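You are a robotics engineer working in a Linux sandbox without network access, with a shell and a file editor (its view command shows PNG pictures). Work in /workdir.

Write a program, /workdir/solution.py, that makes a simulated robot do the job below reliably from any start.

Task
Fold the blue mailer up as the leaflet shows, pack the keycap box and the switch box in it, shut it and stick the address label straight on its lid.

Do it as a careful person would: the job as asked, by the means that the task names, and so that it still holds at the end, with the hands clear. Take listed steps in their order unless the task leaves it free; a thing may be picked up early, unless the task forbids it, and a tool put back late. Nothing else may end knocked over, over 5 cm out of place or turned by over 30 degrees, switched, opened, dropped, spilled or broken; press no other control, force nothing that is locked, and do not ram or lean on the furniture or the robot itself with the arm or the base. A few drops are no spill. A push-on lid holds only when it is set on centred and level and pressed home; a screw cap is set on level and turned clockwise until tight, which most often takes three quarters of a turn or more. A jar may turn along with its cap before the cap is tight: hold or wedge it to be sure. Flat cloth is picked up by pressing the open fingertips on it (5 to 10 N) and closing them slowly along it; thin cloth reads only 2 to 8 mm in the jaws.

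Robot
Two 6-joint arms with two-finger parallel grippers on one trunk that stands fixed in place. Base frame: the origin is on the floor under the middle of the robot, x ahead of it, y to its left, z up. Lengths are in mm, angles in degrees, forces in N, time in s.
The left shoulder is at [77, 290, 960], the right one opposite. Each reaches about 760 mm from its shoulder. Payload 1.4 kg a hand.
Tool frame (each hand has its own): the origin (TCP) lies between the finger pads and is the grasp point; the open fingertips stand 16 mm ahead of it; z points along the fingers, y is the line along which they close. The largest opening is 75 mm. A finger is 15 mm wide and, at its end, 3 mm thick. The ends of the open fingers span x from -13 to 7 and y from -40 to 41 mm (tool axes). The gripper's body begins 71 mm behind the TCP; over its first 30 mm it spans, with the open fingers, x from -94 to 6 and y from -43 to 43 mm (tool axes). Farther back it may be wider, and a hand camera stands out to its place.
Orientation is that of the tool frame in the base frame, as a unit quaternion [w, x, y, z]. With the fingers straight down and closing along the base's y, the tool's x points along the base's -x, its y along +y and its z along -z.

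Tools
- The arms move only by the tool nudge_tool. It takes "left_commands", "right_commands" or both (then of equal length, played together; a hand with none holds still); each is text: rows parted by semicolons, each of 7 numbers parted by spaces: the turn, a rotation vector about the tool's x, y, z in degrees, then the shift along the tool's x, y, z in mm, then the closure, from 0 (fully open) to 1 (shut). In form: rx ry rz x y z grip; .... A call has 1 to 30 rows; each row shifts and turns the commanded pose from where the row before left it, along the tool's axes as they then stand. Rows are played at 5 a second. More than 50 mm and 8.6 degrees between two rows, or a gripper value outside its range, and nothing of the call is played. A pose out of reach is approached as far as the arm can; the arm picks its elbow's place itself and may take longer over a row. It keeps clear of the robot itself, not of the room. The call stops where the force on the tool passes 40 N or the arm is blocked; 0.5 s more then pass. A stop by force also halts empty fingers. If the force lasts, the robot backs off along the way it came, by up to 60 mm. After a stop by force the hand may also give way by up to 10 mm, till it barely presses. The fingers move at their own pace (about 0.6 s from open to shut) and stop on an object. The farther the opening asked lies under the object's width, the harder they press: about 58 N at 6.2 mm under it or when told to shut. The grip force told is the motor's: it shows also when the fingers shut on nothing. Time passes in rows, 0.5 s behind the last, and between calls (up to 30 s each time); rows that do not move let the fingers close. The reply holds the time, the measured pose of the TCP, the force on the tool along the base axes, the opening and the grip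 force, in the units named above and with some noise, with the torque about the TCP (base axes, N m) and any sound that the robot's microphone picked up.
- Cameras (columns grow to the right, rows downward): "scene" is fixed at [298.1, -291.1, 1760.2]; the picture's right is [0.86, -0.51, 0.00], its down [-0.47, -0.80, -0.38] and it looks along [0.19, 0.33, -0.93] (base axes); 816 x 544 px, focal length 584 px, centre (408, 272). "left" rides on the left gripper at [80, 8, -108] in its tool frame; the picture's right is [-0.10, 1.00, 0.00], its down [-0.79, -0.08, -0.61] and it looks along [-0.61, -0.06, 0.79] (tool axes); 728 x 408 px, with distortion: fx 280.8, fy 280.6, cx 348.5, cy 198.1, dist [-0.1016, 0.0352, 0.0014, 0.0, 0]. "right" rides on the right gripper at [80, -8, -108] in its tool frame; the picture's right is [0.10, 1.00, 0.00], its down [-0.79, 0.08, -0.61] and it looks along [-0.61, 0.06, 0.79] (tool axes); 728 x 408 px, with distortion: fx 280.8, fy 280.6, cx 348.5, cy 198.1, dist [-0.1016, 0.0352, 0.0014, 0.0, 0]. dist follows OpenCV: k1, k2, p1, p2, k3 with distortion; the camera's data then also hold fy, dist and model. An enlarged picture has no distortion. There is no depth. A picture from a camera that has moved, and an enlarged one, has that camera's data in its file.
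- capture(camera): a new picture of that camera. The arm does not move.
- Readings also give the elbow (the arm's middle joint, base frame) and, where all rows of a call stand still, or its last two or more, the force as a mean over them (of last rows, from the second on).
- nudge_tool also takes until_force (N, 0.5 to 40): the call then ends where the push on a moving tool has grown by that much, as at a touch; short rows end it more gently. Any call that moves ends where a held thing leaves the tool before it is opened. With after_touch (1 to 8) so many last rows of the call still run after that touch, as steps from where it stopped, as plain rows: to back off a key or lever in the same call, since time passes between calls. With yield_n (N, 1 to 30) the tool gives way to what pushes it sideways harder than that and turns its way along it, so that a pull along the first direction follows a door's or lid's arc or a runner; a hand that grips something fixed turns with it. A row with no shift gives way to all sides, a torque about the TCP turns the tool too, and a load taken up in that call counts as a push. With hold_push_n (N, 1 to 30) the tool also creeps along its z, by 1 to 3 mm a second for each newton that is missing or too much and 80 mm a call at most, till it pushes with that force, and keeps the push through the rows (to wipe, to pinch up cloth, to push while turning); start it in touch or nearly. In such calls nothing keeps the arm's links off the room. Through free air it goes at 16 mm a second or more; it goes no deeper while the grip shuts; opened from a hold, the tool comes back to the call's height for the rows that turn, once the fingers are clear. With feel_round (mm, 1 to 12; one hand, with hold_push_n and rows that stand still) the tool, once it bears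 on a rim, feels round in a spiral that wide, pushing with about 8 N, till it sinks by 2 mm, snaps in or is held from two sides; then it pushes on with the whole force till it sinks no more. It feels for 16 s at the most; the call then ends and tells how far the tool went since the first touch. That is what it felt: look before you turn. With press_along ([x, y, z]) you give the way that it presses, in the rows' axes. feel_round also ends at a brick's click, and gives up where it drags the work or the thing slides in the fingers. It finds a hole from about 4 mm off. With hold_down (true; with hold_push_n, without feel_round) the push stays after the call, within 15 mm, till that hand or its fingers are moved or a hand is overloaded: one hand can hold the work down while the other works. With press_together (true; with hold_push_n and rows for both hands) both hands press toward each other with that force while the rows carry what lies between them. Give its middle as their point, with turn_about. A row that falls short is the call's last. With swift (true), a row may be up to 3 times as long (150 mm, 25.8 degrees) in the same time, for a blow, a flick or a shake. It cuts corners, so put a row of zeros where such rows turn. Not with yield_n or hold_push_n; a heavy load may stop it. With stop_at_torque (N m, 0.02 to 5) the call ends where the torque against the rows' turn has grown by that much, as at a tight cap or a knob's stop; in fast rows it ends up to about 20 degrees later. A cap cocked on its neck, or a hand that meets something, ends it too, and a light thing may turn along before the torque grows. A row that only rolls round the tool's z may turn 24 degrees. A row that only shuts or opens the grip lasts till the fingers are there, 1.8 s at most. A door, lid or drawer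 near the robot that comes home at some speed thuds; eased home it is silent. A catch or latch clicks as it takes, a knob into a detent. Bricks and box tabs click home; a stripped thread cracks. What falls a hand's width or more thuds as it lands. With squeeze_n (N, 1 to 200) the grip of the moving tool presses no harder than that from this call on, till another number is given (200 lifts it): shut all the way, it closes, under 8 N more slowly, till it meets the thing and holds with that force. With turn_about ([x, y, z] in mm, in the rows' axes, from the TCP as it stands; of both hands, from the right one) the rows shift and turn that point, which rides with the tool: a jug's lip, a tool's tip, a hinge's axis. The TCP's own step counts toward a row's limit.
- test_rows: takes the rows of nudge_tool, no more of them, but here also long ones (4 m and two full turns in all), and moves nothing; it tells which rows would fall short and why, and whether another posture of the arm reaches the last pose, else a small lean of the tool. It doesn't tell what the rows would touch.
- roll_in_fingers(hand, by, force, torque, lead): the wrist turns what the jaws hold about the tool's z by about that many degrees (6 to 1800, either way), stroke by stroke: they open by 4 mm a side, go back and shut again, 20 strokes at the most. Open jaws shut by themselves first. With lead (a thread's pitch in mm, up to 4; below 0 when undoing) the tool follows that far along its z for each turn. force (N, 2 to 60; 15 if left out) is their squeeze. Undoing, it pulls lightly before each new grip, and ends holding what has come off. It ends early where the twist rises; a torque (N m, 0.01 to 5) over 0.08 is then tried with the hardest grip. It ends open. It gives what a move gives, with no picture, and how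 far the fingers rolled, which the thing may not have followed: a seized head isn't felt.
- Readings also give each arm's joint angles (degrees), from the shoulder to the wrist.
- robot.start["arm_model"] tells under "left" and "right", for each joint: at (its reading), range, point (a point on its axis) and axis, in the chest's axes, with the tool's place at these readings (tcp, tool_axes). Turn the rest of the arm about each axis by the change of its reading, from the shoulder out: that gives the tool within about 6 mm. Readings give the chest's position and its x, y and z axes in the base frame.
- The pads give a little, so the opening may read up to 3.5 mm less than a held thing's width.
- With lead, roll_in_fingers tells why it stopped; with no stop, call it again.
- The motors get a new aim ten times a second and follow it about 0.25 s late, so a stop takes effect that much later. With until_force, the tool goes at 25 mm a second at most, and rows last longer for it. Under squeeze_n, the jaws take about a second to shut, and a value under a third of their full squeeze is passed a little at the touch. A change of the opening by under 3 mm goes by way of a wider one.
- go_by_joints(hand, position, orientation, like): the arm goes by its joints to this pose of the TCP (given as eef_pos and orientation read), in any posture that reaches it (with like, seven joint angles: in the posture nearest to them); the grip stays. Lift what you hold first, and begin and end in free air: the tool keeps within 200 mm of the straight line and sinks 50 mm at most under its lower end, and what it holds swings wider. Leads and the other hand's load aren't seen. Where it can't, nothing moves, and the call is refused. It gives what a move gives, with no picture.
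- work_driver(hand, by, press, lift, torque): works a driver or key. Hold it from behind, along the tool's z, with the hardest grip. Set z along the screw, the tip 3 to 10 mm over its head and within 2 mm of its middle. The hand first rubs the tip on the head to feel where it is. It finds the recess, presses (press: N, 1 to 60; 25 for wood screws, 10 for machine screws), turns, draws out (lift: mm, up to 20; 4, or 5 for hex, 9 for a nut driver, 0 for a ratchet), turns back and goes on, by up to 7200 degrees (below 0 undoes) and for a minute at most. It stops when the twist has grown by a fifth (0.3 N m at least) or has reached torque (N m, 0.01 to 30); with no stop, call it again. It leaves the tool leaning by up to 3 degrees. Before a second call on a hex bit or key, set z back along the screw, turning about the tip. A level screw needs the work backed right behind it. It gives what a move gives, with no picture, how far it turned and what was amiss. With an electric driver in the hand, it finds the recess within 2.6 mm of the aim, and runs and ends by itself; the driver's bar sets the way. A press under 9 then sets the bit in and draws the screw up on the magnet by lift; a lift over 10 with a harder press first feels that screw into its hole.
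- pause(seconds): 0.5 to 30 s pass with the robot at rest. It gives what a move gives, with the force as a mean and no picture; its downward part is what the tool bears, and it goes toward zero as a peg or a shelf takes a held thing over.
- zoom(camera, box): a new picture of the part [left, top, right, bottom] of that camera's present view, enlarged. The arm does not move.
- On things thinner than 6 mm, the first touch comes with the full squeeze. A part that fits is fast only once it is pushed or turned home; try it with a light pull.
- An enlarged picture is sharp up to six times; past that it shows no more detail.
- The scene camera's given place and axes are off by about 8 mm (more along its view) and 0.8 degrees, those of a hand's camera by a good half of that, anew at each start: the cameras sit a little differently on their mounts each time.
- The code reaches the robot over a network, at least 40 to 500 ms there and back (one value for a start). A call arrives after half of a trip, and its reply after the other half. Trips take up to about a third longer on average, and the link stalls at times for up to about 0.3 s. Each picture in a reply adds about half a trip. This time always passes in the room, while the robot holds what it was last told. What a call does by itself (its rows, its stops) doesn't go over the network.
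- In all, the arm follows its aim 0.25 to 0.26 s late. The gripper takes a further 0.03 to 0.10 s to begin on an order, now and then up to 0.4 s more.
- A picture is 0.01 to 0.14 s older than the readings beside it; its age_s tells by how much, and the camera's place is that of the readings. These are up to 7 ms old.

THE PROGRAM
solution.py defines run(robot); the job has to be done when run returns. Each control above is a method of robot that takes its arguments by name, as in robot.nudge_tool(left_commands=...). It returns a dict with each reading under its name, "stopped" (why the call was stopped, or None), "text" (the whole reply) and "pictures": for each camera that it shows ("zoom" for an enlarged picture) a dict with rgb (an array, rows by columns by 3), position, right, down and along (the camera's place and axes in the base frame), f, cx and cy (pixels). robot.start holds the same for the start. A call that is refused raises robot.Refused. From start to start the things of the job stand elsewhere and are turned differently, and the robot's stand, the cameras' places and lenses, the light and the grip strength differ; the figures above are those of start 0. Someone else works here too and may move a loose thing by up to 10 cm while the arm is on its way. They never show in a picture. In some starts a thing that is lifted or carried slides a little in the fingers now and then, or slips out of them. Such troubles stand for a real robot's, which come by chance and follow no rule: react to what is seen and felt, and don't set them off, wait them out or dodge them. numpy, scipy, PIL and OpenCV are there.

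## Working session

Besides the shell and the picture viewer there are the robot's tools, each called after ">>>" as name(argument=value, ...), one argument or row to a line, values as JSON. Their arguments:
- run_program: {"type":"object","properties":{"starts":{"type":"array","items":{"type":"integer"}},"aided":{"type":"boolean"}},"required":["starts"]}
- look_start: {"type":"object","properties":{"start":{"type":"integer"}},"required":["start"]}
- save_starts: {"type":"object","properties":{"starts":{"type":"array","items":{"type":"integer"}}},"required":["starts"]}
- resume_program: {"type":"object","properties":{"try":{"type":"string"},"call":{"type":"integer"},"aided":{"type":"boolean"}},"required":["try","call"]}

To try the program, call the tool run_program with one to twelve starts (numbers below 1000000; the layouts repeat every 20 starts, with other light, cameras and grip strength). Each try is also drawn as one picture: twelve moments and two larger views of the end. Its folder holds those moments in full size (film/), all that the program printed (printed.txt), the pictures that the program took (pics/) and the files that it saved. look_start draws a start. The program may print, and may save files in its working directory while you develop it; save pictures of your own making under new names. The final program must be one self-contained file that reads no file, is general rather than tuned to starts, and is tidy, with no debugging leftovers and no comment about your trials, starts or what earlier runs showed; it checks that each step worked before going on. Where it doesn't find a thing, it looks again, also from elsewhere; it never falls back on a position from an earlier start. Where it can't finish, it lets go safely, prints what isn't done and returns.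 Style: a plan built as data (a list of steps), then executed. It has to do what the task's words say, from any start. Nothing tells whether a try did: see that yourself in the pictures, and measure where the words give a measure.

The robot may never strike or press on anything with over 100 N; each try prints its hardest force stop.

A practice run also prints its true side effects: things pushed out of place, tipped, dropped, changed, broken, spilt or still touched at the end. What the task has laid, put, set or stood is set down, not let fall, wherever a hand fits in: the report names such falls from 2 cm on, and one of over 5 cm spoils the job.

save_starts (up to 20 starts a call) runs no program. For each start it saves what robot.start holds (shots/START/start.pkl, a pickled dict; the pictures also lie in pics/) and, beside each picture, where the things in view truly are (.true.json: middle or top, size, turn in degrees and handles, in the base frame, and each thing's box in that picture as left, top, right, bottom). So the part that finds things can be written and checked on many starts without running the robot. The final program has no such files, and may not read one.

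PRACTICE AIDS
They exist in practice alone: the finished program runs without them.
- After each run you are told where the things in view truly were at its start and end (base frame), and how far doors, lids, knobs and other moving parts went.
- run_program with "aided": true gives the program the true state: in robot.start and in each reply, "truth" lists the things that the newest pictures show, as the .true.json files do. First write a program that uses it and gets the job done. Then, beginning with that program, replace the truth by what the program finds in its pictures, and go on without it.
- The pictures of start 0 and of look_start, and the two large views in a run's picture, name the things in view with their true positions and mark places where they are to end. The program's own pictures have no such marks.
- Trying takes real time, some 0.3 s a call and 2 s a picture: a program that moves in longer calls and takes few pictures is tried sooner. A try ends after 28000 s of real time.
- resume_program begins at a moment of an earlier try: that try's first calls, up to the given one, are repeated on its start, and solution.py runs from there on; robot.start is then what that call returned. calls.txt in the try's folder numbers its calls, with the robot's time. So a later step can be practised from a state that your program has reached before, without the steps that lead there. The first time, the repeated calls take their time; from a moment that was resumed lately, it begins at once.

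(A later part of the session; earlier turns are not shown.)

>>> run_program(
  starts=[21,27,28,29,34,35,39,43,44,56,58,22],
  aided=true,
)

```text
start 21: the program ran to its end; ended at 973 s after 572 calls; force stops 1, the hardest at 40 N; side effects: post label is still touched; picture: runs/129_start21/film.png
truly, at the start (base frame, mm): blue mailer middle [301.0, 117.0, 741.0], turned -98.0 degrees; keycap box middle [474.0, 331.0, 748.0], turned 14.0 degrees; blue mailer inside top [305.0, 116.0, 743.0], turned -98.0 degrees; switch box middle [236.0, -167.0, 748.0], turned -58.0 degrees; address label middle [356.0, -173.0, 815.0], turned -61.0 degrees; label feeder middle [393.0, -152.0, 777.0], turned -61.0 degrees; blue mailer right inner wall middle [277.0, -53.0, 741.0], turned to -0.0 degrees (shut 90.0, open 0.0); blue mailer right wall top middle [281.0, -23.0, 741.0], turned to -0.0 degrees (shut 90.0, open 0.0); blue mailer right outer wall middle [285.0, 9.0, 741.0], turned to -0.0 degrees (shut 90.0, open 0.0); blue mailer right back ear middle [364.0, 8.0, 741.0], turned to 0.0 degrees (shut 90.0, open 0.0); blue mailer left outer wall middle [316.0, 225.0, 741.0], turned to -0.0 degrees (shut 90.0, open 0.0); blue mailer left back ear middle [391.0, 204.0, 741.0], turned to 0.0 degrees (shut 90.0, open 0.0); blue mailer left wall top middle [320.0, 256.0, 741.0], turned to -0.0 degrees (shut 90.0, open 0.0); blue mailer left inner wall middle [325.0, 287.0, 741.0], turned to -0.0 degrees (shut 90.0, open 0.0); blue mailer back wall middle [379.0, 106.0, 741.0], turned to -0.0 degrees (shut 90.0, open 0.0); blue mailer left front ear middle [238.0, 226.0, 741.0], turned to -0.0 degrees (shut 90.0, open 0.0)
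truly, at the end (base frame, mm): blue mailer middle [390.0, 65.0, 741.0], turned -64.0 degrees; blue mailer inside top [393.0, 67.0, 743.0], turned -64.0 degrees; address label middle [416.0, -186.0, 892.0], turned 179.0 degrees; label feeder middle [393.0, -152.0, 777.0], turned -60.0 degrees; blue mailer left wall top middle [355.0, 134.0, 799.0], turned to 83.4 degrees (shut 90.0, open 0.0); blue mailer left outer wall middle [354.0, 137.0, 770.0], turned to 89.5 degrees (shut 90.0, open 0.0); blue mailer left lid wing middle [360.0, 128.0, 776.0], turned to 89.7 degrees (shut 90.0, open 0.0); blue mailer left inner wall middle [357.0, 131.0, 772.0], turned to 95.8 degrees (shut 90.0, open 0.0); blue mailer left front ear middle [329.0, 121.0, 769.0], turned to 89.4 degrees (shut 90.0, open 0.0); blue mailer lid middle [390.0, 65.0, 796.0], turned to 91.7 degrees (shut 90.0, open 0.0); chip heat sink middle [445.0, -395.0, 748.0], turned -90.0 degrees; blue mailer right wall top middle [424.0, -4.0, 799.0], turned to 84.3 degrees (shut 90.0, open 0.0); blue mailer back wall middle [434.0, 87.0, 770.0], turned to 91.0 degrees (shut 90.0, open 0.0); blue mailer right front ear middle [398.0, -17.0, 769.0], turned to 89.4 degrees (shut 90.0, open 0.0); blue mailer tuck flap middle [347.0, 44.0, 769.0], turned to 87.8 degrees (shut 90.0, open 0.0); blue mailer front wall middle [344.0, 43.0, 770.0], turned to 89.3 degrees (shut 90.0, open 0.0)
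truly, parts that move: blue mailer right inner wall turns from 90 (shut) to 0 (open) degrees: -0 at the start, -0 to 108.3 on the way, 95 at the end; blue mailer right wall top turns from 90 (shut) to 0 (open) degrees: -0 at the start, -0 to 98.3 on the way, 84.3 at the end; blue mailer right outer wall turns from 90 (shut) to 0 (open) degrees: -0 at the start, -3.9 to 90.5 on the way, 89.5 at the end; blue mailer right back ear turns from 90 (shut) to 0 (open) degrees: 0 at the start, -10.1 to 163 on the way, 89.4 at the end; blue mailer left outer wall turns from 90 (shut) to 0 (open) degrees: -0 at the start, -0 to 91.5 on the way, 89.5 at the end; blue mailer left back ear turns from 90 (shut) to 0 (open) degrees: 0 at the start, -1.2 to 156.5 on the way, 89.4 at the end; blue mailer left wall top turns from 90 (shut) to 0 (open) degrees: -0 at the start, -0 to 91 on the way, 83.4 at the end; blue mailer left inner wall turns from 90 (shut) to 0 (open) degrees: -0 at the start, -0.1 to 109.7 on the way, 95.8 at the end

start 27: the program ran to its end; ended at 937 s after 494 calls; force stops 0; side effects: none; picture: runs/129_start27/film.png
truly, at the start (base frame, mm): blue mailer middle [344.0, 116.0, 741.0], turned -94.0 degrees; keycap box middle [550.0, 369.0, 748.0], turned 58.0 degrees; blue mailer inside top [348.0, 115.0, 743.0], turned -94.0 degrees; switch box middle [297.0, -141.0, 748.0], turned 44.0 degrees; address label middle [437.0, -99.0, 815.0], turned -118.0 degrees; blue mailer right inner wall middle [333.0, -56.0, 741.0], turned to -0.0 degrees (shut 90.0, open 0.0); blue mailer right wall top middle [335.0, -25.0, 741.0], turned to -0.0 degrees (shut 90.0, open 0.0); blue mailer right outer wall middle [337.0, 7.0, 741.0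], turned to -0.0 degrees (shut 90.0, open 0.0); label feeder middle [475.0, -119.0, 777.0], turned -118.0 degrees; blue mailer right front ear middle [261.0, 22.0, 741.0], turned to -0.0 degrees (shut 90.0, open 0.0); blue mailer left wall top middle [353.0, 256.0, 741.0], turned to -0.0 degrees (shut 90.0, open 0.0); blue mailer left outer wall middle [351.0, 224.0, 741.0], turned to -0.0 degrees (shut 90.0, open 0.0); blue mailer right back ear middle [415.0, 12.0, 741.0], turned to 0.0 degrees (shut 90.0, open 0.0); blue mailer left front ear middle [273.0, 219.0, 741.0], turned to -0.0 degrees (shut 90.0, open 0.0); blue mailer left inner wall middle [355.0, 287.0, 741.0], turned to -0.0 degrees (shut 90.0, open 0.0); blue mailer left back ear middle [428.0, 209.0, 741.0], turned to 0.0 degrees (shut 90.0, open 0.0)
truly, at the end (base frame, mm): blue mailer middle [485.0, 160.0, 741.0], turned -111.0 degrees; address label middle [469.0, 144.0, 797.0], turned -111.0 degrees; red plug middle [293.0, 464.0, 748.0], turned 90.0 degrees; blue plug middle [341.0, 464.0, 748.0], turned 90.0 degrees; yellow plug middle [245.0, 488.0, 748.0], turned 90.0 degrees; chip heat sink middle [445.0, -395.0, 748.0], turned -90.0 degrees; processor middle [445.0, -465.0, 757.0], turned -90.0 degrees; green plug middle [197.0, 488.0, 748.0], turned 90.0 degrees; processor rest middle [445.0, -465.0, 747.0], turned -90.0 degrees; blue mailer left wall top middle [513.0, 232.0, 799.0], turned to 81.0 degrees (shut 90.0, open 0.0); blue mailer left front ear middle [486.0, 242.0, 769.0], turned to 89.4 degrees (shut 90.0, open 0.0); blue mailer front wall middle [438.0, 178.0, 770.0], turned to 89.1 degrees (shut 90.0, open 0.0); blue mailer tuck flap middle [441.0, 177.0, 769.0],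 turned to 88.2 degrees (shut 90.0, open 0.0); blue mailer left lid wing middle [511.0, 222.0, 776.0], turned to 95.0 degrees (shut 90.0, open 0.0); blue mailer left outer wall middle [514.0, 235.0, 770.0], turned to 89.6 degrees (shut 90.0, open 0.0); blue mailer left inner wall middle [512.0, 228.0, 772.0], turned to 98.2 degrees (shut 90.0, open 0.0)
truly, parts that move: blue mailer right inner wall turns from 90 (shut) to 0 (open) degrees: -0 at the start, -0 to 111.4 on the way, 95 at the end; blue mailer right wall top turns from 90 (shut) to 0 (open) degrees: -0 at the start, -0 to 87.3 on the way, 84.2 at the end; blue mailer right outer wall turns from 90 (shut) to 0 (open) degrees: -0 at the start, -0.1 to 90.5 on the way, 89.5 at the end; blue mailer right front ear turns from 90 (shut) to 0 (open) degrees: -0 at the start, -11.4 to 166 on the way, 89.5 at the end; blue mailer left wall top turns from 90 (shut) to 0 (open) degrees: -0 at the start, -0 to 89.1 on the way, 81 at the end; blue mailer left outer wall turns from 90 (shut) to 0 (open) degrees: -0 at the start, -0 to 91.5 on the way, 89.6 at the end; blue mailer right back ear turns from 90 (shut) to 0 (open) degrees: 0 at the start, -4.3 to 152.3 on the way, 89.4 at the end; blue mailer left front ear turns from 90 (shut) to 0 (open) degrees: -0 at the start, -11.4 to 155.5 on the way, 89.4 at the end

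start 28: the program ran to its end; ended at 177 s after 104 calls; force stops 0; side effects: post box is still touched; picture: runs/129_start28/film.png
truly, at the start (base frame, mm): blue mailer middle [345.0, 106.0, 741.0], turned -128.0 degrees; keycap box middle [542.0, 237.0, 748.0], turned 1.0 degrees; blue mailer inside top [348.0, 104.0, 743.0], turned -128.0 degrees; switch box middle [243.0, -206.0, 748.0], turned -69.0 degrees; address label middle [375.0, -178.0, 815.0], turned -120.0 degrees; blue mailer right back ear middle [346.0, -20.0, 741.0], turned to 0.0 degrees (shut 90.0, open 0.0); blue mailer right inner wall middle [240.0, -29.0, 741.0], turned to -0.0 degrees (shut 90.0, open 0.0); blue mailer right wall top middle [259.0, -5.0, 741.0], turned to -0.0 degrees (shut 90.0, open 0.0); blue mailer right lid wing middle [414.0, -61.0, 741.0], turned to 0.0 degrees (shut 90.0, open 0.0); blue mailer right outer wall middle [278.0, 20.0, 741.0], turned to -0.0 degrees (shut 90.0, open 0.0); label feeder middle [413.0, -199.0, 777.0], turned -120.0 degrees; blue mailer back wall middle [408.0, 57.0, 741.0], turned to -0.0 degrees (shut 90.0, open 0.0); blue mailer lid middle [469.0, 10.0, 741.0], turned to -0.0 degrees (shut 90.0, open 0.0); blue mailer right front ear middle [223.0, 76.0, 741.0], turned to -0.0 degrees (shut 90.0, open 0.0); blue mailer front wall middle [283.0, 154.0, 741.0], turned to 0.0 degrees (shut 90.0, open 0.0); blue mailer left front ear middle [345.0, 232.0, 741.0], turned to -0.0 degrees (shut 90.0, open 0.0)
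truly, at the end (base frame, mm): blue mailer middle [334.0, 89.0, 741.0], turned -127.0 degrees; keycap box middle [542.0, 237.0, 748.0], turned 1.0 degrees; blue mailer inside top [337.0, 86.0, 743.0], turned -127.0 degrees; switch box middle [243.0, -206.0, 748.0], turned -69.0 degrees; address label middle [375.0, -178.0, 815.0], turned -120.0 degrees; blue mailer left outer wall middle [400.0, 176.0, 742.0], turned to 0.1 degrees (shut 90.0, open 0.0); blue mailer left back ear middle [455.0, 121.0, 742.0], turned to 0.1 degrees (shut 90.0, open 0.0); blue mailer left wall top middle [419.0, 201.0, 742.0], turned to -0.0 degrees (shut 90.0, open 0.0); blue mailer back wall middle [397.0, 41.0, 741.0], turned to 0.0 degrees (shut 90.0, open 0.0); blue mailer left front ear middle [332.0, 214.0, 747.0], turned to 0.1 degrees (shut 90.0, open 0.0); blue mailer left inner wall middle [438.0, 226.0, 742.0], turned to -0.0 degrees (shut 90.0, open 0.0); blue mailer front wall middle [272.0, 136.0, 747.0], turned to 11.5 degrees (shut 90.0, open 0.0); blue mailer left lid wing middle [513.0, 65.0, 742.0], turned to 0.0 degrees (shut 90.0, open 0.0); blue mailer right back ear middle [336.0, -37.0, 742.0], turned to 0.2 degrees (shut 90.0, open 0.0); blue mailer lid middle [459.0, -6.0, 742.0], turned to -0.0 degrees (shut 90.0, open 0.0); blue mailer right outer wall middle [268.0, 2.0, 742.0], turned to 0.2 degrees (shut 90.0, open 0.0)
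truly, parts that move: blue mailer right back ear turns from 90 (shut) to 0 (open) degrees: 0 at the start, 0 to 0.2 on the way, 0.2 at the end; blue mailer right inner wall turns from 90 (shut) to 0 (open) degrees: -0 at the start, -0 to -0 on the way, 0 at the end; blue mailer right wall top turns from 90 (shut) to 0 (open) degrees: -0 at the start, -0 to -0 on the way, 0 at the end; blue mailer right lid wing turns from 90 (shut) to 0 (open) degrees: 0 at the start, 0 to 0.1 on the way, 0.1 at the end; blue mailer right outer wall turns from 90 (shut) to 0 (open) degrees: -0 at the start, -0 to 0.4 on the way, 0.2 at the end; blue mailer back wall turns from 90 (shut) to 0 (open) degrees: -0 at the start, -0 to -0 on the way, 0 at the end; blue mailer lid turns from 90 (shut) to 0 (open) degrees: -0 at the start, -0 to -0 on the way, -0 at the end; blue mailer right front ear turns from 90 (shut) to 0 (open) degrees: -0 at the start, -0 to -0 on the way, 0 at the end

start 29: the program ran to its end; ended at 448 s after 227 calls; force stops 0; side effects: none; picture: runs/129_start29/film.png
truly, at the start (base frame, mm): blue mailer middle [317.0, 11.0, 741.0], turned -77.0 degrees; keycap box middle [559.0, 189.0, 748.0], turned 117.0 degrees; blue mailer inside top [321.0, 12.0, 743.0], turned -77.0 degrees; switch box middle [251.0, -333.0, 748.0], turned 101.0 degrees; address label middle [383.0, -243.0, 815.0], turned -101.0 degrees; label feeder middle [425.0, -252.0, 777.0], turned -101.0 degrees; blue mailer right inner wall middle [355.0, -157.0, 741.0], turned to -0.0 degrees (shut 90.0, open 0.0); blue mailer right wall top middle [348.0, -127.0, 741.0], turned to -0.0 degrees (shut 90.0, open 0.0); blue mailer right outer wall middle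 [341.0, -96.0, 741.0], turned to -0.0 degrees (shut 90.0, open 0.0); blue mailer right front ear middle [264.0, -103.0, 741.0], turned to -0.0 degrees (shut 90.0, open 0.0); blue mailer left front ear middle [220.0, 90.0, 741.0], turned to -0.0 degrees (shut 90.0, open 0.0); blue mailer left outer wall middle [293.0, 117.0, 741.0], turned to -0.0 degrees (shut 90.0, open 0.0); blue mailer right back ear middle [415.0, -69.0, 741.0], turned to 0.0 degrees (shut 90.0, open 0.0); blue mailer front wall middle [241.0, -7.0, 741.0], turned to 0.0 degrees (shut 90.0, open 0.0); blue mailer left wall top middle [286.0, 148.0, 741.0], turned to -0.0 degrees (shut 90.0, open 0.0); blue mailer left inner wall middle [279.0, 178.0, 741.0], turned to -0.0 degrees (shut 90.0, open 0.0)
truly, at the end (base frame, mm): blue mailer middle [281.0, 1.0, 741.0], turned -131.0 degrees; keycap box middle [643.0, 266.0, 748.0], turned 116.0 degrees; blue mailer inside top [284.0, -1.0, 743.0], turned -131.0 degrees; switch box middle [399.0, -360.0, 748.0], turned 101.0 degrees; address label middle [383.0, -243.0, 815.0], turned -101.0 degrees; red plug middle [293.0, 314.0, 748.0], turned 90.0 degrees; yellow plug middle [245.0, 338.0, 748.0], turned 90.0 degrees; blue plug middle [341.0, 314.0, 748.0], turned 90.0 degrees; green plug middle [197.0, 338.0, 748.0], turned 90.0 degrees; chip heat sink middle [445.0, -545.0, 748.0], turned -90.0 degrees; processor middle [445.0, -615.0, 757.0], turned -90.0 degrees; processor rest middle [445.0, -615.0, 747.0], turned -90.0 degrees; blue mailer left front ear middle [305.0, 112.0, 768.0], turned to -5.4 degrees (shut 90.0, open 0.0); blue mailer left inner wall middle [394.0, 131.0, 742.0], turned to -0.0 degrees (shut 90.0, open 0.0); label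 feeder middle [425.0, -252.0, 777.0], turned -101.0 degrees; blue mailer left wall top middle [374.0, 107.0, 742.0], turned to 1.1 degrees (shut 90.0, open 0.0)
truly, parts that move: blue mailer right inner wall turns from 90 (shut) to 0 (open) degrees: -0 at the start, -0 to -0 on the way, -0 at the end; blue mailer right wall top turns from 90 (shut) to 0 (open) degrees: -0 at the start, -0.1 to -0 on the way, -0 at the end; blue mailer right outer wall turns from 90 (shut) to 0 (open) degrees: -0 at the start, -0 to 0.4 on the way, 0.3 at the end; blue mailer right front ear turns from 90 (shut) to 0 (open) degrees: -0 at the start, -18.7 to -0 on the way, -5.4 at the end; blue mailer left front ear turns from 90 (shut) to 0 (open) degrees: -0 at the start, -18.7 to 0.1 on the way, -5.4 at the end; blue mailer left outer wall turns from 90 (shut) to 0 (open) degrees: -0 at the start, -1.9 to 0.6 on the way, 0.1 at the end; blue mailer right back ear turns from 90 (shut) to 0 (open) degrees: 0 at the start, 0 to 0.3 on the way, 0.3 at the end; blue mailer front wall turns from 90 (shut) to 0 (open) degrees: 0 at the start, 0 to 143.1 on the way, 83.9 at the end

start 34: the program ran to its end; ended at 1073 s after 585 calls; force stops 0; side effects: none; picture: runs/129_start34/film.png
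truly, at the start (base frame, mm): blue mailer middle [282.0, 89.0, 741.0], turned -100.0 degrees; keycap box middle [431.0, 309.0, 748.0], turned 47.0 degrees; blue mailer inside top [286.0, 88.0, 743.0], turned -100.0 degrees; switch box middle [290.0, -191.0, 748.0], turned -15.0 degrees; address label middle [412.0, -159.0, 815.0], turned -85.0 degrees; blue mailer left wall top middle [307.0, 227.0, 741.0], turned to -0.0 degrees (shut 90.0, open 0.0); blue mailer left outer wall middle [301.0, 196.0, 741.0], turned to -0.0 degrees (shut 90.0, open 0.0); blue mailer left inner wall middle [312.0, 258.0, 741.0], turned to -0.0 degrees (shut 90.0, open 0.0); blue mailer left back ear middle [376.0, 172.0, 741.0], turned to 0.0 degrees (shut 90.0, open 0.0); blue mailer left front ear middle [223.0, 200.0, 741.0], turned to -0.0 degrees (shut 90.0, open 0.0); blue mailer left lid wing middle [452.0, 149.0, 741.0], turned to 0.0 degrees (shut 90.0, open 0.0); blue mailer back wall middle [360.0, 75.0, 741.0], turned to -0.0 degrees (shut 90.0, open 0.0); blue mailer front wall middle [204.0, 103.0, 741.0], turned to 0.0 degrees (shut 90.0, open 0.0); blue mailer lid middle [436.0, 61.0, 741.0], turned to -0.0 degrees (shut 90.0, open 0.0); blue plug middle [341.0, 414.0, 748.0], turned 90.0 degrees; red plug middle [293.0, 414.0, 748.0], turned 90.0 degrees
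truly, at the end (base frame, mm): blue mailer middle [419.0, 55.0, 741.0], turned -67.0 degrees; blue mailer inside top [423.0, 57.0, 743.0], turned -67.0 degrees; address label middle [421.0, 34.0, 798.0], turned -68.0 degrees; blue plug middle [341.0, 414.0, 748.0], turned 90.0 degrees; red plug middle [293.0, 414.0, 748.0], turned 90.0 degrees; yellow plug middle [245.0, 438.0, 748.0], turned 90.0 degrees; chip heat sink middle [445.0, -445.0, 748.0], turned -90.0 degrees; green plug middle [197.0, 438.0, 748.0], turned 90.0 degrees; processor middle [445.0, -515.0, 757.0], turned -90.0 degrees; processor rest middle [445.0, -515.0, 747.0], turned -90.0 degrees; blue mailer left wall top middle [390.0, 127.0, 799.0], turned to 79.3 degrees (shut 90.0, open 0.0); cooler fan middle [555.0, -425.0, 747.0], turned -90.0 degrees; label feeder middle [455.0, -155.0, 777.0], turned -85.0 degrees; processor cooler middle [555.0, -515.0, 761.0], turned -90.0 degrees; blue mailer left outer wall middle [388.0, 130.0, 770.0], turned to 89.6 degrees (shut 90.0, open 0.0); blue mailer left inner wall middle [391.0, 123.0, 772.0], turned to 99.9 degrees (shut 90.0, open 0.0)
truly, parts that move: blue mailer left wall top turns from 90 (shut) to 0 (open) degrees: -0 at the start, -0 to 87.6 on the way, 79.3 at the end; blue mailer left outer wall turns from 90 (shut) to 0 (open) degrees: -0 at the start, -0 to 92.3 on the way, 89.6 at the end; blue mailer left inner wall turns from 90 (shut) to 0 (open) degrees: -0 at the start, -0 to 110 on the way, 99.9 at the end; blue mailer left back ear turns from 90 (shut) to 0 (open) degrees: 0 at the start, -0.8 to 146.5 on the way, 89.4 at the end; blue mailer left front ear turns from 90 (shut) to 0 (open) degrees: -0 at the start, -12.5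 to 166.3 on the way, 89.4 at the end; blue mailer left lid wing turns from 90 (shut) to 0 (open) degrees: 0 at the start, -1.3 to 169.8 on the way, 99.9 at the end; blue mailer back wall turns from 90 (shut) to 0 (open) degrees: -0 at the start, -0 to 139.4 on the way, 91.3 at the end; blue mailer front wall turns from 90 (shut) to 0 (open) degrees: 0 at the start, 0 to 140.8 on the way, 85.3 at the end

start 35: the program ran to its end; ended at 409 s after 236 calls; force stops 0; side effects: none; picture: runs/129_start35/film.png
truly, at the start (base frame, mm): blue mailer middle [294.0, 21.0, 741.0], turned -68.0 degrees; keycap box middle [425.0, 252.0, 748.0], turned 174.0 degrees; blue mailer inside top [298.0, 22.0, 743.0], turned -68.0 degrees; switch box middle [214.0, -161.0, 748.0], turned 29.0 degrees; address label middle [431.0, -185.0, 815.0], turned -96.0 degrees; blue mailer right inner wall middle [359.0, -139.0, 741.0], turned to -0.0 degrees (shut 90.0, open 0.0); blue mailer left outer wall middle [253.0, 122.0, 741.0], turned to -0.0 degrees (shut 90.0, open 0.0); blue mailer right front ear middle [259.0, -100.0, 741.0], turned to -0.0 degrees (shut 90.0, open 0.0); blue mailer right wall top middle [347.0, -110.0, 741.0], turned to -0.0 degrees (shut 90.0, open 0.0); blue mailer right outer wall middle [335.0, -80.0, 741.0], turned to -0.0 degrees (shut 90.0, open 0.0); blue mailer left wall top middle [241.0, 151.0, 741.0], turned to -0.0 degrees (shut 90.0, open 0.0); blue mailer left front ear middle [185.0, 83.0, 741.0], turned to -0.0 degrees (shut 90.0, open 0.0); blue mailer left back ear middle [329.0, 141.0, 741.0], turned to 0.0 degrees (shut 90.0, open 0.0); blue mailer front wall middle [221.0, -9.0, 741.0], turned to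 0.0 degrees (shut 90.0, open 0.0); blue mailer left inner wall middle [229.0, 180.0, 741.0], turned to -0.0 degrees (shut 90.0, open 0.0); blue mailer back wall middle [367.0, 50.0, 741.0], turned to -0.0 degrees (shut 90.0, open 0.0)
truly, at the end (base frame, mm): blue mailer middle [259.0, -72.0, 742.0], turned -53.0 degrees; keycap box middle [480.0, 275.0, 748.0], turned 137.0 degrees; blue mailer inside top [263.0, -69.0, 743.0], turned -53.0 degrees; switch box middle [296.0, -254.0, 748.0], turned 30.0 degrees; address label middle [431.0, -185.0, 815.0], turned -96.0 degrees; red plug middle [293.0, 364.0, 748.0], turned 90.0 degrees; blue plug middle [341.0, 364.0, 748.0], turned 90.0 degrees; chip heat sink middle [445.0, -495.0, 748.0], turned -90.0 degrees; blue mailer right front ear middle [275.0, -184.0, 768.0], turned to -7.8 degrees (shut 90.0, open 0.0); processor middle [445.0, -565.0, 757.0], turned -90.0 degrees; blue mailer right inner wall middle [363.0, -209.0, 742.0], turned to 0.1 degrees (shut 90.0, open 0.0); processor rest middle [445.0, -565.0, 747.0], turned -90.0 degrees; blue mailer right wall top middle [345.0, -184.0, 742.0], turned to 0.1 degrees (shut 90.0, open 0.0); label feeder middle [474.0, -190.0, 777.0], turned -96.0 degrees; blue mailer right outer wall middle [325.0, -159.0, 742.0], turned to 0.0 degrees (shut 90.0, open 0.0); cooler fan middle [555.0, -475.0, 747.0], turned -90.0 degrees
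truly, parts that move: blue mailer right inner wall turns from 90 (shut) to 0 (open) degrees: -0 at the start, -0 to 0.1 on the way, 0.1 at the end; blue mailer left outer wall turns from 90 (shut) to 0 (open) degrees: -0 at the start, -0 to 0.7 on the way, 0.4 at the end; blue mailer right front ear turns from 90 (shut) to 0 (open) degrees: -0 at the start, -22.2 to -0 on the way, -7.8 at the end; blue mailer right wall top turns from 90 (shut) to 0 (open) degrees: -0 at the start, -0 to 0.1 on the way, 0.1 at the end; blue mailer right outer wall turns from 90 (shut) to 0 (open) degrees: -0 at the start, -0 to 0.5 on the way, 0 at the end; blue mailer left wall top turns from 90 (shut) to 0 (open) degrees: -0 at the start, -0 to -0 on the way, -0 at the end; blue mailer left front ear turns from 90 (shut) to 0 (open) degrees: -0 at the start, -22.2 to -0 on the way, -6.8 at the end; blue mailer left back ear turns from 90 (shut) to 0 (open) degrees: 0 at the start, 0 to 0.6 on the way, 0.6 at the end

start 39: the program ran to its end; ended at 762 s after 371 calls; force stops 0; side effects: none; picture: runs/129_start39/film.png
truly, at the start (base frame, mm): blue mailer middle [313.0, 106.0, 741.0], turned -77.0 degrees; keycap box middle [495.0, 354.0, 748.0], turned -173.0 degrees; blue mailer inside top [317.0, 107.0, 743.0], turned -77.0 degrees; switch box middle [224.0, -182.0, 748.0], turned 13.0 degrees; address label middle [410.0, -171.0, 815.0], turned -92.0 degrees; blue mailer right front ear middle [259.0, -8.0, 741.0], turned to -0.0 degrees (shut 90.0, open 0.0); blue mailer left outer wall middle [289.0, 212.0, 741.0], turned to -0.0 degrees (shut 90.0, open 0.0); blue mailer left back ear middle [367.0, 220.0, 741.0], turned to 0.0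 degrees (shut 90.0, open 0.0); blue mailer left wall top middle [282.0, 243.0, 741.0], turned to -0.0 degrees (shut 90.0, open 0.0); blue mailer left inner wall middle [275.0, 274.0, 741.0], turned to -0.0 degrees (shut 90.0, open 0.0); blue mailer right wall top middle [344.0, -31.0, 741.0], turned to -0.0 degrees (shut 90.0, open 0.0); blue mailer right outer wall middle [337.0, 0.0, 741.0], turned to -0.0 degrees (shut 90.0, open 0.0); blue mailer right inner wall middle [351.0, -62.0, 741.0], turned to -0.0 degrees (shut 90.0, open 0.0); blue mailer left front ear middle [216.0, 185.0, 741.0], turned to -0.0 degrees (shut 90.0, open 0.0); blue mailer left lid wing middle [446.0, 228.0, 741.0], turned to 0.0 degrees (shut 90.0, open 0.0); blue mailer back wall middle [390.0, 124.0, 741.0], turned to -0.0 degrees (shut 90.0, open 0.0)
truly, at the end (base frame, mm): blue mailer middle [364.0, 231.0, 741.0], turned -64.0 degrees; blue mailer inside top [367.0, 233.0, 743.0], turned -64.0 degrees; switch box middle [224.0, -182.0, 748.0], turned 13.0 degrees; address label middle [410.0, -171.0, 815.0], turned -92.0 degrees; blue mailer tuck flap middle [417.0, 258.0, 921.0], turned to -1.0 degrees (shut 90.0, open 0.0); blue mailer lid middle [414.0, 256.0, 847.0], turned to 0.8 degrees (shut 90.0, open 0.0); blue mailer left wall top middle [330.0, 301.0, 799.0], turned to 87.8 degrees (shut 90.0, open 0.0); blue mailer left lid wing middle [374.0, 336.0, 848.0], turned to -0.5 degrees (shut 90.0, open 0.0); blue mailer front wall middle [317.0, 208.0, 770.0], turned to 85.9 degrees (shut 90.0, open 0.0); blue mailer left front ear middle [302.0, 287.0, 770.0], turned to 89.4 degrees (shut 90.0, open 0.0); blue mailer right wall top middle [398.0, 162.0, 799.0], turned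 to 87.8 degrees (shut 90.0, open 0.0); blue mailer left inner wall middle [331.0, 297.0, 771.0], turned to 91.5 degrees (shut 90.0, open 0.0); blue mailer left outer wall middle [328.0, 304.0, 770.0], turned to 89.5 degrees (shut 90.0, open 0.0); blue mailer right lid wing middle [454.0, 176.0, 848.0], turned to -0.9 degrees (shut 90.0, open 0.0); blue mailer right front ear middle [371.0, 149.0, 770.0], turned to 89.4 degrees (shut 90.0, open 0.0); blue mailer right inner wall middle [396.0, 166.0, 771.0], turned to 91.5 degrees (shut 90.0, open 0.0)
truly, parts that move: blue mailer right front ear turns from 90 (shut) to 0 (open) degrees: -0 at the start, -25.2 to 164.2 on the way, 89.4 at the end; blue mailer left outer wall turns from 90 (shut) to 0 (open) degrees: -0 at the start, -0 to 91.1 on the way, 89.5 at the end; blue mailer left back ear turns from 90 (shut) to 0 (open) degrees: 0 at the start, -1 to 157.5 on the way, 89.4 at the end; blue mailer left wall top turns from 90 (shut) to 0 (open) degrees: -0 at the start, -0 to 94.9 on the way, 87.8 at the end; blue mailer left inner wall turns from 90 (shut) to 0 (open) degrees: -0 at the start, -0 to 109.6 on the way, 91.5 at the end; blue mailer right wall top turns from 90 (shut) to 0 (open) degrees: -0 at the start, -0 to 95.9 on the way, 87.8 at the end; blue mailer right outer wall turns from 90 (shut) to 0 (open) degrees: -0 at the start, -0.4 to 90.5 on the way, 89.5 at the end; blue mailer right inner wall turns from 90 (shut) to 0 (open) degrees: -0 at the start, -0 to 112 on the way, 91.5 at the end

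start 43: the program ran to its end; ended at 833 s after 471 calls; force stops 0; side effects: none; picture: runs/129_start43/film.png
truly, at the start (base frame, mm): blue mailer middle [391.0, 103.0, 742.0], turned -64.0 degrees; keycap box middle [572.0, 274.0, 751.0], turned 71.0 degrees; blue mailer inside top [395.0, 104.0, 743.0], turned -64.0 degrees; switch box middle [284.0, -122.0, 748.0], turned 158.0 degrees; address label middle [489.0, -210.0, 815.0], turned -68.0 degrees; blue mailer left outer wall middle [343.0, 201.0, 742.0], turned to 0.0 degrees (shut 90.0, open 0.0); blue mailer left wall top middle [329.0, 229.0, 742.0], turned to -0.0 degrees (shut 90.0, open 0.0); blue mailer left inner wall middle [315.0, 257.0, 742.0], turned to -0.0 degrees (shut 90.0, open 0.0); blue mailer left front ear middle [278.0, 157.0, 741.0], turned to 0.0 degrees (shut 90.0, open 0.0); blue mailer left back ear middle [417.0, 226.0, 742.0], turned to 0.0 degrees (shut 90.0, open 0.0); processor middle [495.0, -515.0, 757.0], turned -90.0 degrees; blue mailer front wall middle [320.0, 68.0, 741.0], turned to 0.0 degrees (shut 90.0, open 0.0); blue mailer back wall middle [462.0, 137.0, 742.0], turned to 0.0 degrees (shut 90.0, open 0.0); chip heat sink middle [495.0, -445.0, 748.0], turned -90.0 degrees; processor rest middle [495.0, -515.0, 747.0], turned -90.0 degrees; blue mailer left lid wing middle [492.0, 252.0, 741.0], turned to 0.0 degrees (shut 90.0, open 0.0)
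truly, at the end (base frame, mm): blue mailer middle [398.0, 40.0, 741.0], turned -61.0 degrees; address label middle [410.0, 17.0, 798.0], turned -62.0 degrees; red plug middle [343.0, 414.0, 748.0], turned 90.0 degrees; yellow plug middle [295.0, 438.0, 748.0], turned 90.0 degrees; blue plug middle [391.0, 414.0, 748.0], turned 90.0 degrees; green plug middle [247.0, 438.0, 748.0], turned 90.0 degrees; blue mailer left wall top middle [361.0, 108.0, 799.0], turned to 82.3 degrees (shut 90.0, open 0.0); blue mailer left outer wall middle [359.0, 111.0, 770.0], turned to 89.6 degrees (shut 90.0, open 0.0); blue mailer left inner wall middle [363.0, 105.0, 772.0], turned to 96.9 degrees (shut 90.0, open 0.0); blue mailer left lid wing middle [366.0, 101.0, 776.0], turned to 90.3 degrees (shut 90.0, open 0.0); processor middle [495.0, -515.0, 757.0], turned -90.0 degrees; blue mailer left front ear middle [334.0, 93.0, 770.0], turned to 89.5 degrees (shut 90.0, open 0.0); processor rest middle [495.0, -515.0, 747.0], turned -90.0 degrees; chip heat sink middle [495.0, -445.0, 748.0], turned -90.0 degrees; blue mailer lid middle [398.0, 40.0, 796.0], turned to 91.3 degrees (shut 90.0, open 0.0); blue mailer back wall middle [442.0, 64.0, 770.0], turned to 91.3 degrees (shut 90.0, open 0.0)
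truly, parts that move: blue mailer left outer wall turns from 90 (shut) to 0 (open) degrees: 0 at the start, 0 to 90.8 on the way, 89.6 at the end; blue mailer left wall top turns from 90 (shut) to 0 (open) degrees: -0 at the start, -0 to 95.5 on the way, 82.3 at the end; blue mailer left inner wall turns from 90 (shut) to 0 (open) degrees: -0 at the start, -0 to 110.7 on the way, 96.9 at the end; blue mailer left front ear turns from 90 (shut) to 0 (open) degrees: 0 at the start, -20.6 to 155 on the way, 89.5 at the end; blue mailer left back ear turns from 90 (shut) to 0 (open) degrees: 0 at the start, -0.9 to 151.7 on the way, 89.4 at the end; blue mailer front wall turns from 90 (shut) to 0 (open) degrees: 0 at the start, 0 to 143.8 on the way, 86.1 at the end; blue mailer back wall turns from 90 (shut) to 0 (open) degrees: 0 at the start, -0.1 to 138.4 on the way, 91.3 at the end; blue mailer left lid wing turns from 90 (shut) to 0 (open) degrees: 0 at the start, -0.7 to 161.6 on the way, 90.3 at the end

start 44: the program ran to its end; ended at 842 s after 463 calls; force stops 0; side effects: none; picture: runs/129_start44/film.png
truly, at the start (base frame, mm): blue mailer middle [325.0, -43.0, 741.0], turned -59.0 degrees; keycap box middle [476.0, 233.0, 748.0], turned -90.0 degrees; blue mailer inside top [329.0, -41.0, 743.0], turned -59.0 degrees; switch box middle [267.0, -240.0, 748.0], turned -54.0 degrees; address label middle [514.0, -192.0, 815.0], turned -79.0 degrees; blue mailer left back ear middle [341.0, 82.0, 741.0], turned to 0.0 degrees (shut 90.0, open 0.0); blue mailer left wall top middle [253.0, 78.0, 741.0], turned to -0.0 degrees (shut 90.0, open 0.0); blue mailer left outer wall middle [269.0, 51.0, 741.0], turned to -0.0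 degrees (shut 90.0, open 0.0); blue mailer left inner wall middle [237.0, 104.0, 741.0], turned to -0.0 degrees (shut 90.0, open 0.0); blue mailer left lid wing middle [413.0, 115.0, 741.0], turned to 0.0 degrees (shut 90.0, open 0.0); blue mailer back wall middle [393.0, -2.0, 741.0], turned to -0.0 degrees (shut 90.0, open 0.0); blue mailer right front ear middle [310.0, -168.0, 741.0], turned to -0.0 degrees (shut 90.0, open 0.0); blue mailer left front ear middle [208.0, 2.0, 741.0], turned to -0.0 degrees (shut 90.0, open 0.0); blue mailer lid middle [459.0, 38.0, 741.0], turned to -0.0 degrees (shut 90.0, open 0.0); blue mailer front wall middle [258.0, -83.0, 741.0], turned to 0.0 degrees (shut 90.0, open 0.0); blue mailer right outer wall middle [381.0, -136.0, 741.0], turned to -0.0 degrees (shut 90.0, open 0.0)
truly, at the end (base frame, mm): blue mailer middle [410.0, 59.0, 741.0], turned -63.0 degrees; address label middle [413.0, 48.0, 798.0], turned -64.0 degrees; yellow plug middle [295.0, 388.0, 748.0], turned 90.0 degrees; red plug middle [343.0, 364.0, 748.0], turned 90.0 degrees; green plug middle [247.0, 388.0, 748.0], turned 90.0 degrees; blue plug middle [391.0, 364.0, 748.0], turned 90.0 degrees; chip heat sink middle [495.0, -495.0, 748.0], turned -90.0 degrees; blue mailer left wall top middle [376.0, 128.0, 799.0], turned to 85.8 degrees (shut 90.0, open 0.0); processor middle [495.0, -565.0, 757.0], turned -90.0 degrees; blue mailer left back ear middle [402.0, 141.0, 769.0], turned to 89.4 degrees (shut 90.0, open 0.0); blue mailer left outer wall middle [374.0, 131.0, 770.0], turned to 89.5 degrees (shut 90.0, open 0.0); processor rest middle [495.0, -565.0, 747.0], turned -90.0 degrees; blue mailer left lid wing middle [383.0, 122.0, 776.0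], turned to 90.6 degrees (shut 90.0, open 0.0); blue mailer left inner wall middle [377.0, 125.0, 771.0], turned to 93.5 degrees (shut 90.0, open 0.0); label feeder middle [557.0, -184.0, 777.0], turned -79.0 degrees; cooler fan middle [605.0, -475.0, 747.0], turned -90.0 degrees
truly, parts that move: blue mailer left back ear turns from 90 (shut) to 0 (open) degrees: 0 at the start, -1.2 to 149 on the way, 89.4 at the end; blue mailer left wall top turns from 90 (shut) to 0 (open) degrees: -0 at the start, -0 to 96.7 on the way, 85.8 at the end; blue mailer left outer wall turns from 90 (shut) to 0 (open) degrees: -0 at the start, -0 to 91 on the way, 89.5 at the end; blue mailer left inner wall turns from 90 (shut) to 0 (open) degrees: -0 at the start, -0 to 110.4 on the way, 93.5 at the end; blue mailer left lid wing turns from 90 (shut) to 0 (open) degrees: 0 at the start, 0 to 162.8 on the way, 90.6 at the end; blue mailer back wall turns from 90 (shut) to 0 (open) degrees: -0 at the start, -0.1 to 136.4 on the way, 88.5 at the end; blue mailer right front ear turns from 90 (shut) to 0 (open) degrees: -0 at the start, -30.8 to 160.7 on the way, 89.4 at the end; blue mailer left front ear turns from 90 (shut) to 0 (open) degrees: -0 at the start, -30.8 to 160.6 on the way, 89.4 at the end

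start 56: the program ran to its end; ended at 873 s after 479 calls; force stops 0; side effects: none; picture: runs/129_start56/film.png
truly, at the start (base frame, mm): blue mailer middle [410.0, 19.0, 741.0], turned -62.0 degrees; keycap box middle [628.0, 242.0, 748.0], turned -110.0 degrees; blue mailer inside top [413.0, 20.0, 743.0], turned -62.0 degrees; switch box middle [400.0, -291.0, 748.0], turned 157.0 degrees; address label middle [600.0, -189.0, 815.0], turned -68.0 degrees; blue mailer right front ear middle [387.0, -105.0, 741.0], turned to -0.0 degrees (shut 90.0, open 0.0); blue mailer front wall middle [340.0, -18.0, 741.0], turned to 0.0 degrees (shut 90.0, open 0.0); blue mailer left wall top middle [344.0, 143.0, 741.0], turned to -0.0 degrees (shut 90.0, open 0.0); blue mailer left outer wall middle [359.0, 115.0, 741.0], turned to -0.0 degrees (shut 90.0, open 0.0); blue mailer left inner wall middle [330.0, 171.0, 741.0], turned to -0.0 degrees (shut 90.0, open 0.0); blue mailer left front ear middle [295.0, 70.0, 741.0], turned to -0.0 degrees (shut 90.0, open 0.0); blue mailer right outer wall middle [460.0, -78.0, 741.0], turned to -0.0 degrees (shut 90.0, open 0.0); blue mailer right wall top middle [475.0, -106.0, 741.0], turned to -0.0 degrees (shut 90.0, open 0.0); blue mailer left back ear middle [433.0, 142.0, 741.0], turned to 0.0 degrees (shut 90.0, open 0.0); blue mailer right inner wall middle [489.0, -134.0, 741.0], turned to -0.0 degrees (shut 90.0, open 0.0); blue mailer back wall middle [480.0, 55.0, 741.0], turned to -0.0 degrees (shut 90.0, open 0.0)
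truly, at the end (base frame, mm): blue mailer middle [405.0, 43.0, 741.0], turned -57.0 degrees; blue mailer inside top [409.0, 45.0, 743.0], turned -57.0 degrees; address label middle [413.0, 22.0, 798.0], turned -58.0 degrees; green plug middle [347.0, 388.0, 748.0], turned 90.0 degrees; yellow plug middle [395.0, 388.0, 748.0], turned 90.0 degrees; red plug middle [443.0, 364.0, 748.0], turned 90.0 degrees; blue plug middle [491.0, 364.0, 748.0], turned 90.0 degrees; blue mailer left wall top middle [364.0, 108.0, 799.0], turned to 83.1 degrees (shut 90.0, open 0.0); blue mailer left outer wall middle [362.0, 111.0, 770.0], turned to 89.5 degrees (shut 90.0, open 0.0); blue mailer left inner wall middle [366.0, 105.0, 772.0], turned to 96.1 degrees (shut 90.0, open 0.0); blue mailer left lid wing middle [369.0, 101.0, 776.0], turned to 92.3 degrees (shut 90.0, open 0.0); blue mailer left front ear middle [339.0, 92.0, 769.0], turned to 89.4 degrees (shut 90.0, open 0.0); chip heat sink middle [595.0, -495.0, 748.0], turned -90.0 degrees; processor middle [595.0, -565.0, 757.0], turned -90.0 degrees; blue mailer lid middle [405.0, 43.0, 796.0], turned to 91.4 degrees (shut 90.0, open 0.0); blue mailer back wall middle [447.0, 70.0, 770.0], turned to 91.3 degrees (shut 90.0, open 0.0)
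truly, parts that move: blue mailer right front ear turns from 90 (shut) to 0 (open) degrees: -0 at the start, -23.4 to 164.8 on the way, 89.4 at the end; blue mailer front wall turns from 90 (shut) to 0 (open) degrees: 0 at the start, 0 to 144.8 on the way, 89 at the end; blue mailer left wall top turns from 90 (shut) to 0 (open) degrees: -0 at the start, -0 to 93.9 on the way, 83.1 at the end; blue mailer left outer wall turns from 90 (shut) to 0 (open) degrees: -0 at the start, -0 to 91.7 on the way, 89.5 at the end; blue mailer left inner wall turns from 90 (shut) to 0 (open) degrees: -0 at the start, -0 to 109.9 on the way, 96.1 at the end; blue mailer left front ear turns from 90 (shut) to 0 (open) degrees: -0 at the start, -23.4 to 163.2 on the way, 89.4 at the end; blue mailer right outer wall turns from 90 (shut) to 0 (open) degrees: -0 at the start, -0.1 to 90.5 on the way, 89.6 at the end; blue mailer right wall top turns from 90 (shut) to 0 (open) degrees: -0 at the start, -0.1 to 87.4 on the way, 81.8 at the end

start 58: the program ran to its end; ended at 844 s after 470 calls; force stops 0; side effects: none; picture: runs/129_start58/film.png
truly, at the start (base frame, mm): blue mailer middle [321.0, 25.0, 741.0], turned -71.0 degrees; keycap box middle [460.0, 270.0, 748.0], turned -4.0 degrees; blue mailer inside top [324.0, 26.0, 743.0], turned -71.0 degrees; switch box middle [276.0, -189.0, 748.0], turned -133.0 degrees; address label middle [519.0, -200.0, 815.0], turned -73.0 degrees; blue mailer left outer wall middle [284.0, 128.0, 741.0], turned to -0.0 degrees (shut 90.0, open 0.0); blue mailer right front ear middle [280.0, -94.0, 741.0], turned to -0.0 degrees (shut 90.0, open 0.0); blue mailer right wall top middle [367.0, -108.0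, 741.0], turned to -0.0 degrees (shut 90.0, open 0.0); blue mailer left back ear middle [361.0, 144.0, 741.0], turned to 0.0 degrees (shut 90.0, open 0.0); blue mailer right outer wall middle [357.0, -78.0, 741.0], turned to -0.0 degrees (shut 90.0, open 0.0); blue mailer right inner wall middle [378.0, -137.0, 741.0], turned to -0.0 degrees (shut 90.0, open 0.0); blue mailer left wall top middle [274.0, 158.0, 741.0], turned to -0.0 degrees (shut 90.0, open 0.0); blue mailer back wall middle [395.0, 51.0, 741.0], turned to -0.0 degrees (shut 90.0, open 0.0); blue mailer left inner wall middle [263.0, 187.0, 741.0], turned to -0.0 degrees (shut 90.0, open 0.0); blue mailer left front ear middle [215.0, 93.0, 741.0], turned to -0.0 degrees (shut 90.0, open 0.0); blue mailer front wall middle [246.0, -1.0, 741.0], turned to 0.0 degrees (shut 90.0, open 0.0)
truly, at the end (base frame, mm): blue mailer middle [428.0, 54.0, 741.0], turned -69.0 degrees; address label middle [433.0, 30.0, 798.0], turned -70.0 degrees; yellow plug middle [295.0, 388.0, 748.0], turned 90.0 degrees; red plug middle [343.0, 364.0, 748.0], turned 90.0 degrees; green plug middle [247.0, 388.0, 748.0], turned 90.0 degrees; blue plug middle [391.0, 364.0, 748.0], turned 90.0 degrees; chip heat sink middle [495.0, -495.0, 748.0], turned -90.0 degrees; blue mailer left wall top middle [400.0, 126.0, 799.0], turned to 83.4 degrees (shut 90.0, open 0.0); processor middle [495.0, -565.0, 757.0], turned -90.0 degrees; processor rest middle [495.0, -565.0, 747.0], turned -90.0 degrees; blue mailer left outer wall middle [399.0, 129.0, 770.0], turned to 89.5 degrees (shut 90.0, open 0.0); blue mailer left inner wall middle [402.0, 122.0, 772.0], turned to 95.8 degrees (shut 90.0, open 0.0); blue mailer left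 front ear middle [372.0, 115.0, 770.0], turned to 89.4 degrees (shut 90.0, open 0.0); blue mailer left lid wing middle [405.0, 118.0, 776.0], turned to 92.6 degrees (shut 90.0, open 0.0); label feeder middle [560.0, -188.0, 777.0], turned -73.0 degrees; cooler fan middle [605.0, -475.0, 747.0], turned -90.0 degrees
truly, parts that move: blue mailer left outer wall turns from 90 (shut) to 0 (open) degrees: -0 at the start, -0 to 91.3 on the way, 89.5 at the end; blue mailer right front ear turns from 90 (shut) to 0 (open) degrees: -0 at the start, -24 to 166 on the way, 89.5 at the end; blue mailer right wall top turns from 90 (shut) to 0 (open) degrees: -0 at the start, -0 to 92.2 on the way, 81.1 at the end; blue mailer left back ear turns from 90 (shut) to 0 (open) degrees: 0 at the start, -0.8 to 162.6 on the way, 89.4 at the end; blue mailer right outer wall turns from 90 (shut) to 0 (open) degrees: -0 at the start, -0.1 to 90.5 on the way, 89.6 at the end; blue mailer right inner wall turns from 90 (shut) to 0 (open) degrees: -0 at the start, -0 to 110.8 on the way, 98.1 at the end; blue mailer left wall top turns from 90 (shut) to 0 (open) degrees: -0 at the start, -0 to 96.9 on the way, 83.4 at the end; blue mailer back wall turns from 90 (shut) to 0 (open) degrees: -0 at the start, -0.1 to 139.4 on the way, 91.3 at the end

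start 22: the program ran to its end; ended at 97 s after 59 calls; force stops 0; side effects: none; picture: runs/129_start22/film.png
truly, at the start (base frame, mm): blue mailer middle [239.0, 103.0, 741.0], turned -79.0 degrees; keycap box middle [356.0, 335.0, 748.0], turned 178.0 degrees; blue mailer inside top [243.0, 104.0, 743.0], turned -79.0 degrees; switch box middle [217.0, -183.0, 748.0], turned 100.0 degrees; address label middle [354.0, -130.0, 815.0], turned -121.0 degrees; label feeder middle [390.0, -152.0, 777.0], turned -121.0 degrees; blue mailer left lid wing middle [376.0, 220.0, 741.0], turned to 0.0 degrees (shut 90.0, open 0.0); blue mailer left back ear middle [297.0, 215.0, 741.0], turned to 0.0 degrees (shut 90.0, open 0.0); blue mailer right inner wall middle [271.0, -66.0, 741.0], turned to -0.0 degrees (shut 90.0, open 0.0); blue mailer right wall top middle [266.0, -35.0, 741.0], turned to -0.0 degrees (shut 90.0, open 0.0); blue mailer back wall middle [317.0, 118.0, 741.0], turned to -0.0 degrees (shut 90.0, open 0.0); blue mailer lid middle [393.0, 132.0, 741.0], turned to -0.0 degrees (shut 90.0, open 0.0); blue mailer right outer wall middle [260.0, -4.0, 741.0], turned to -0.0 degrees (shut 90.0, open 0.0); blue mailer right back ear middle [334.0, 20.0, 741.0], turned to 0.0 degrees (shut 90.0, open 0.0); blue mailer left outer wall middle [219.0, 210.0, 741.0], turned to -0.0 degrees (shut 90.0, open 0.0); blue mailer left wall top middle [213.0, 241.0, 741.0], turned to -0.0 degrees (shut 90.0, open 0.0)
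truly, at the end (base frame, mm): blue mailer middle [239.0, 103.0, 741.0], turned -79.0 degrees; keycap box middle [334.0, 375.0, 748.0], turned 178.0 degrees; blue mailer inside top [243.0, 104.0, 743.0], turned -79.0 degrees; switch box middle [217.0, -183.0, 748.0], turned 100.0 degrees; address label middle [354.0, -130.0, 815.0], turned -121.0 degrees; red plug middle [293.0, 464.0, 748.0], turned 90.0 degrees; blue plug middle [341.0, 464.0, 748.0], turned 90.0 degrees; yellow plug middle [245.0, 488.0, 748.0], turned 90.0 degrees; chip heat sink middle [445.0, -395.0, 748.0], turned -90.0 degrees; processor middle [445.0, -465.0, 757.0], turned -90.0 degrees; green plug middle [197.0, 488.0, 748.0], turned 90.0 degrees; blue mailer left inner wall middle [207.0, 272.0, 741.0], turned to -0.0 degrees (shut 90.0, open 0.0); blue mailer left back ear middle [297.0, 215.0, 741.0], turned to 0.0 degrees (shut 90.0, open 0.0); blue mailer left wall top middle [213.0, 241.0, 741.0], turned to -0.0 degrees (shut 90.0, open 0.0); blue mailer left lid wing middle [376.0, 220.0, 741.0], turned to 0.0 degrees (shut 90.0, open 0.0); blue mailer left outer wall middle [219.0, 210.0, 741.0], turned to -0.0 degrees (shut 90.0, open 0.0)
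truly, parts that move: blue mailer left lid wing turns from 90 (shut) to 0 (open) degrees: 0 at the start, 0 to 0 on the way, 0 at the end; blue mailer left back ear turns from 90 (shut) to 0 (open) degrees: 0 at the start, 0 to 0 on the way, 0 at the end; blue mailer right inner wall turns from 90 (shut) to 0 (open) degrees: -0 at the start, -0 to -0 on the way, -0 at the end; blue mailer right wall top turns from 90 (shut) to 0 (open) degrees: -0 at the start, -0 to -0 on the way, -0 at the end; blue mailer back wall turns from 90 (shut) to 0 (open) degrees: -0 at the start, -0 to -0 on the way, -0 at the end; blue mailer lid turns from 90 (shut) to 0 (open) degrees: -0 at the start, -0 to -0 on the way, -0 at the end; blue mailer right outer wall turns from 90 (shut) to 0 (open) degrees: -0 at the start, -0 to -0 on the way, -0 at the end; blue mailer right back ear turns from 90 (shut) to 0 (open) degrees: 0 at the start, 0 to 0 on the way, 0 at the end
```

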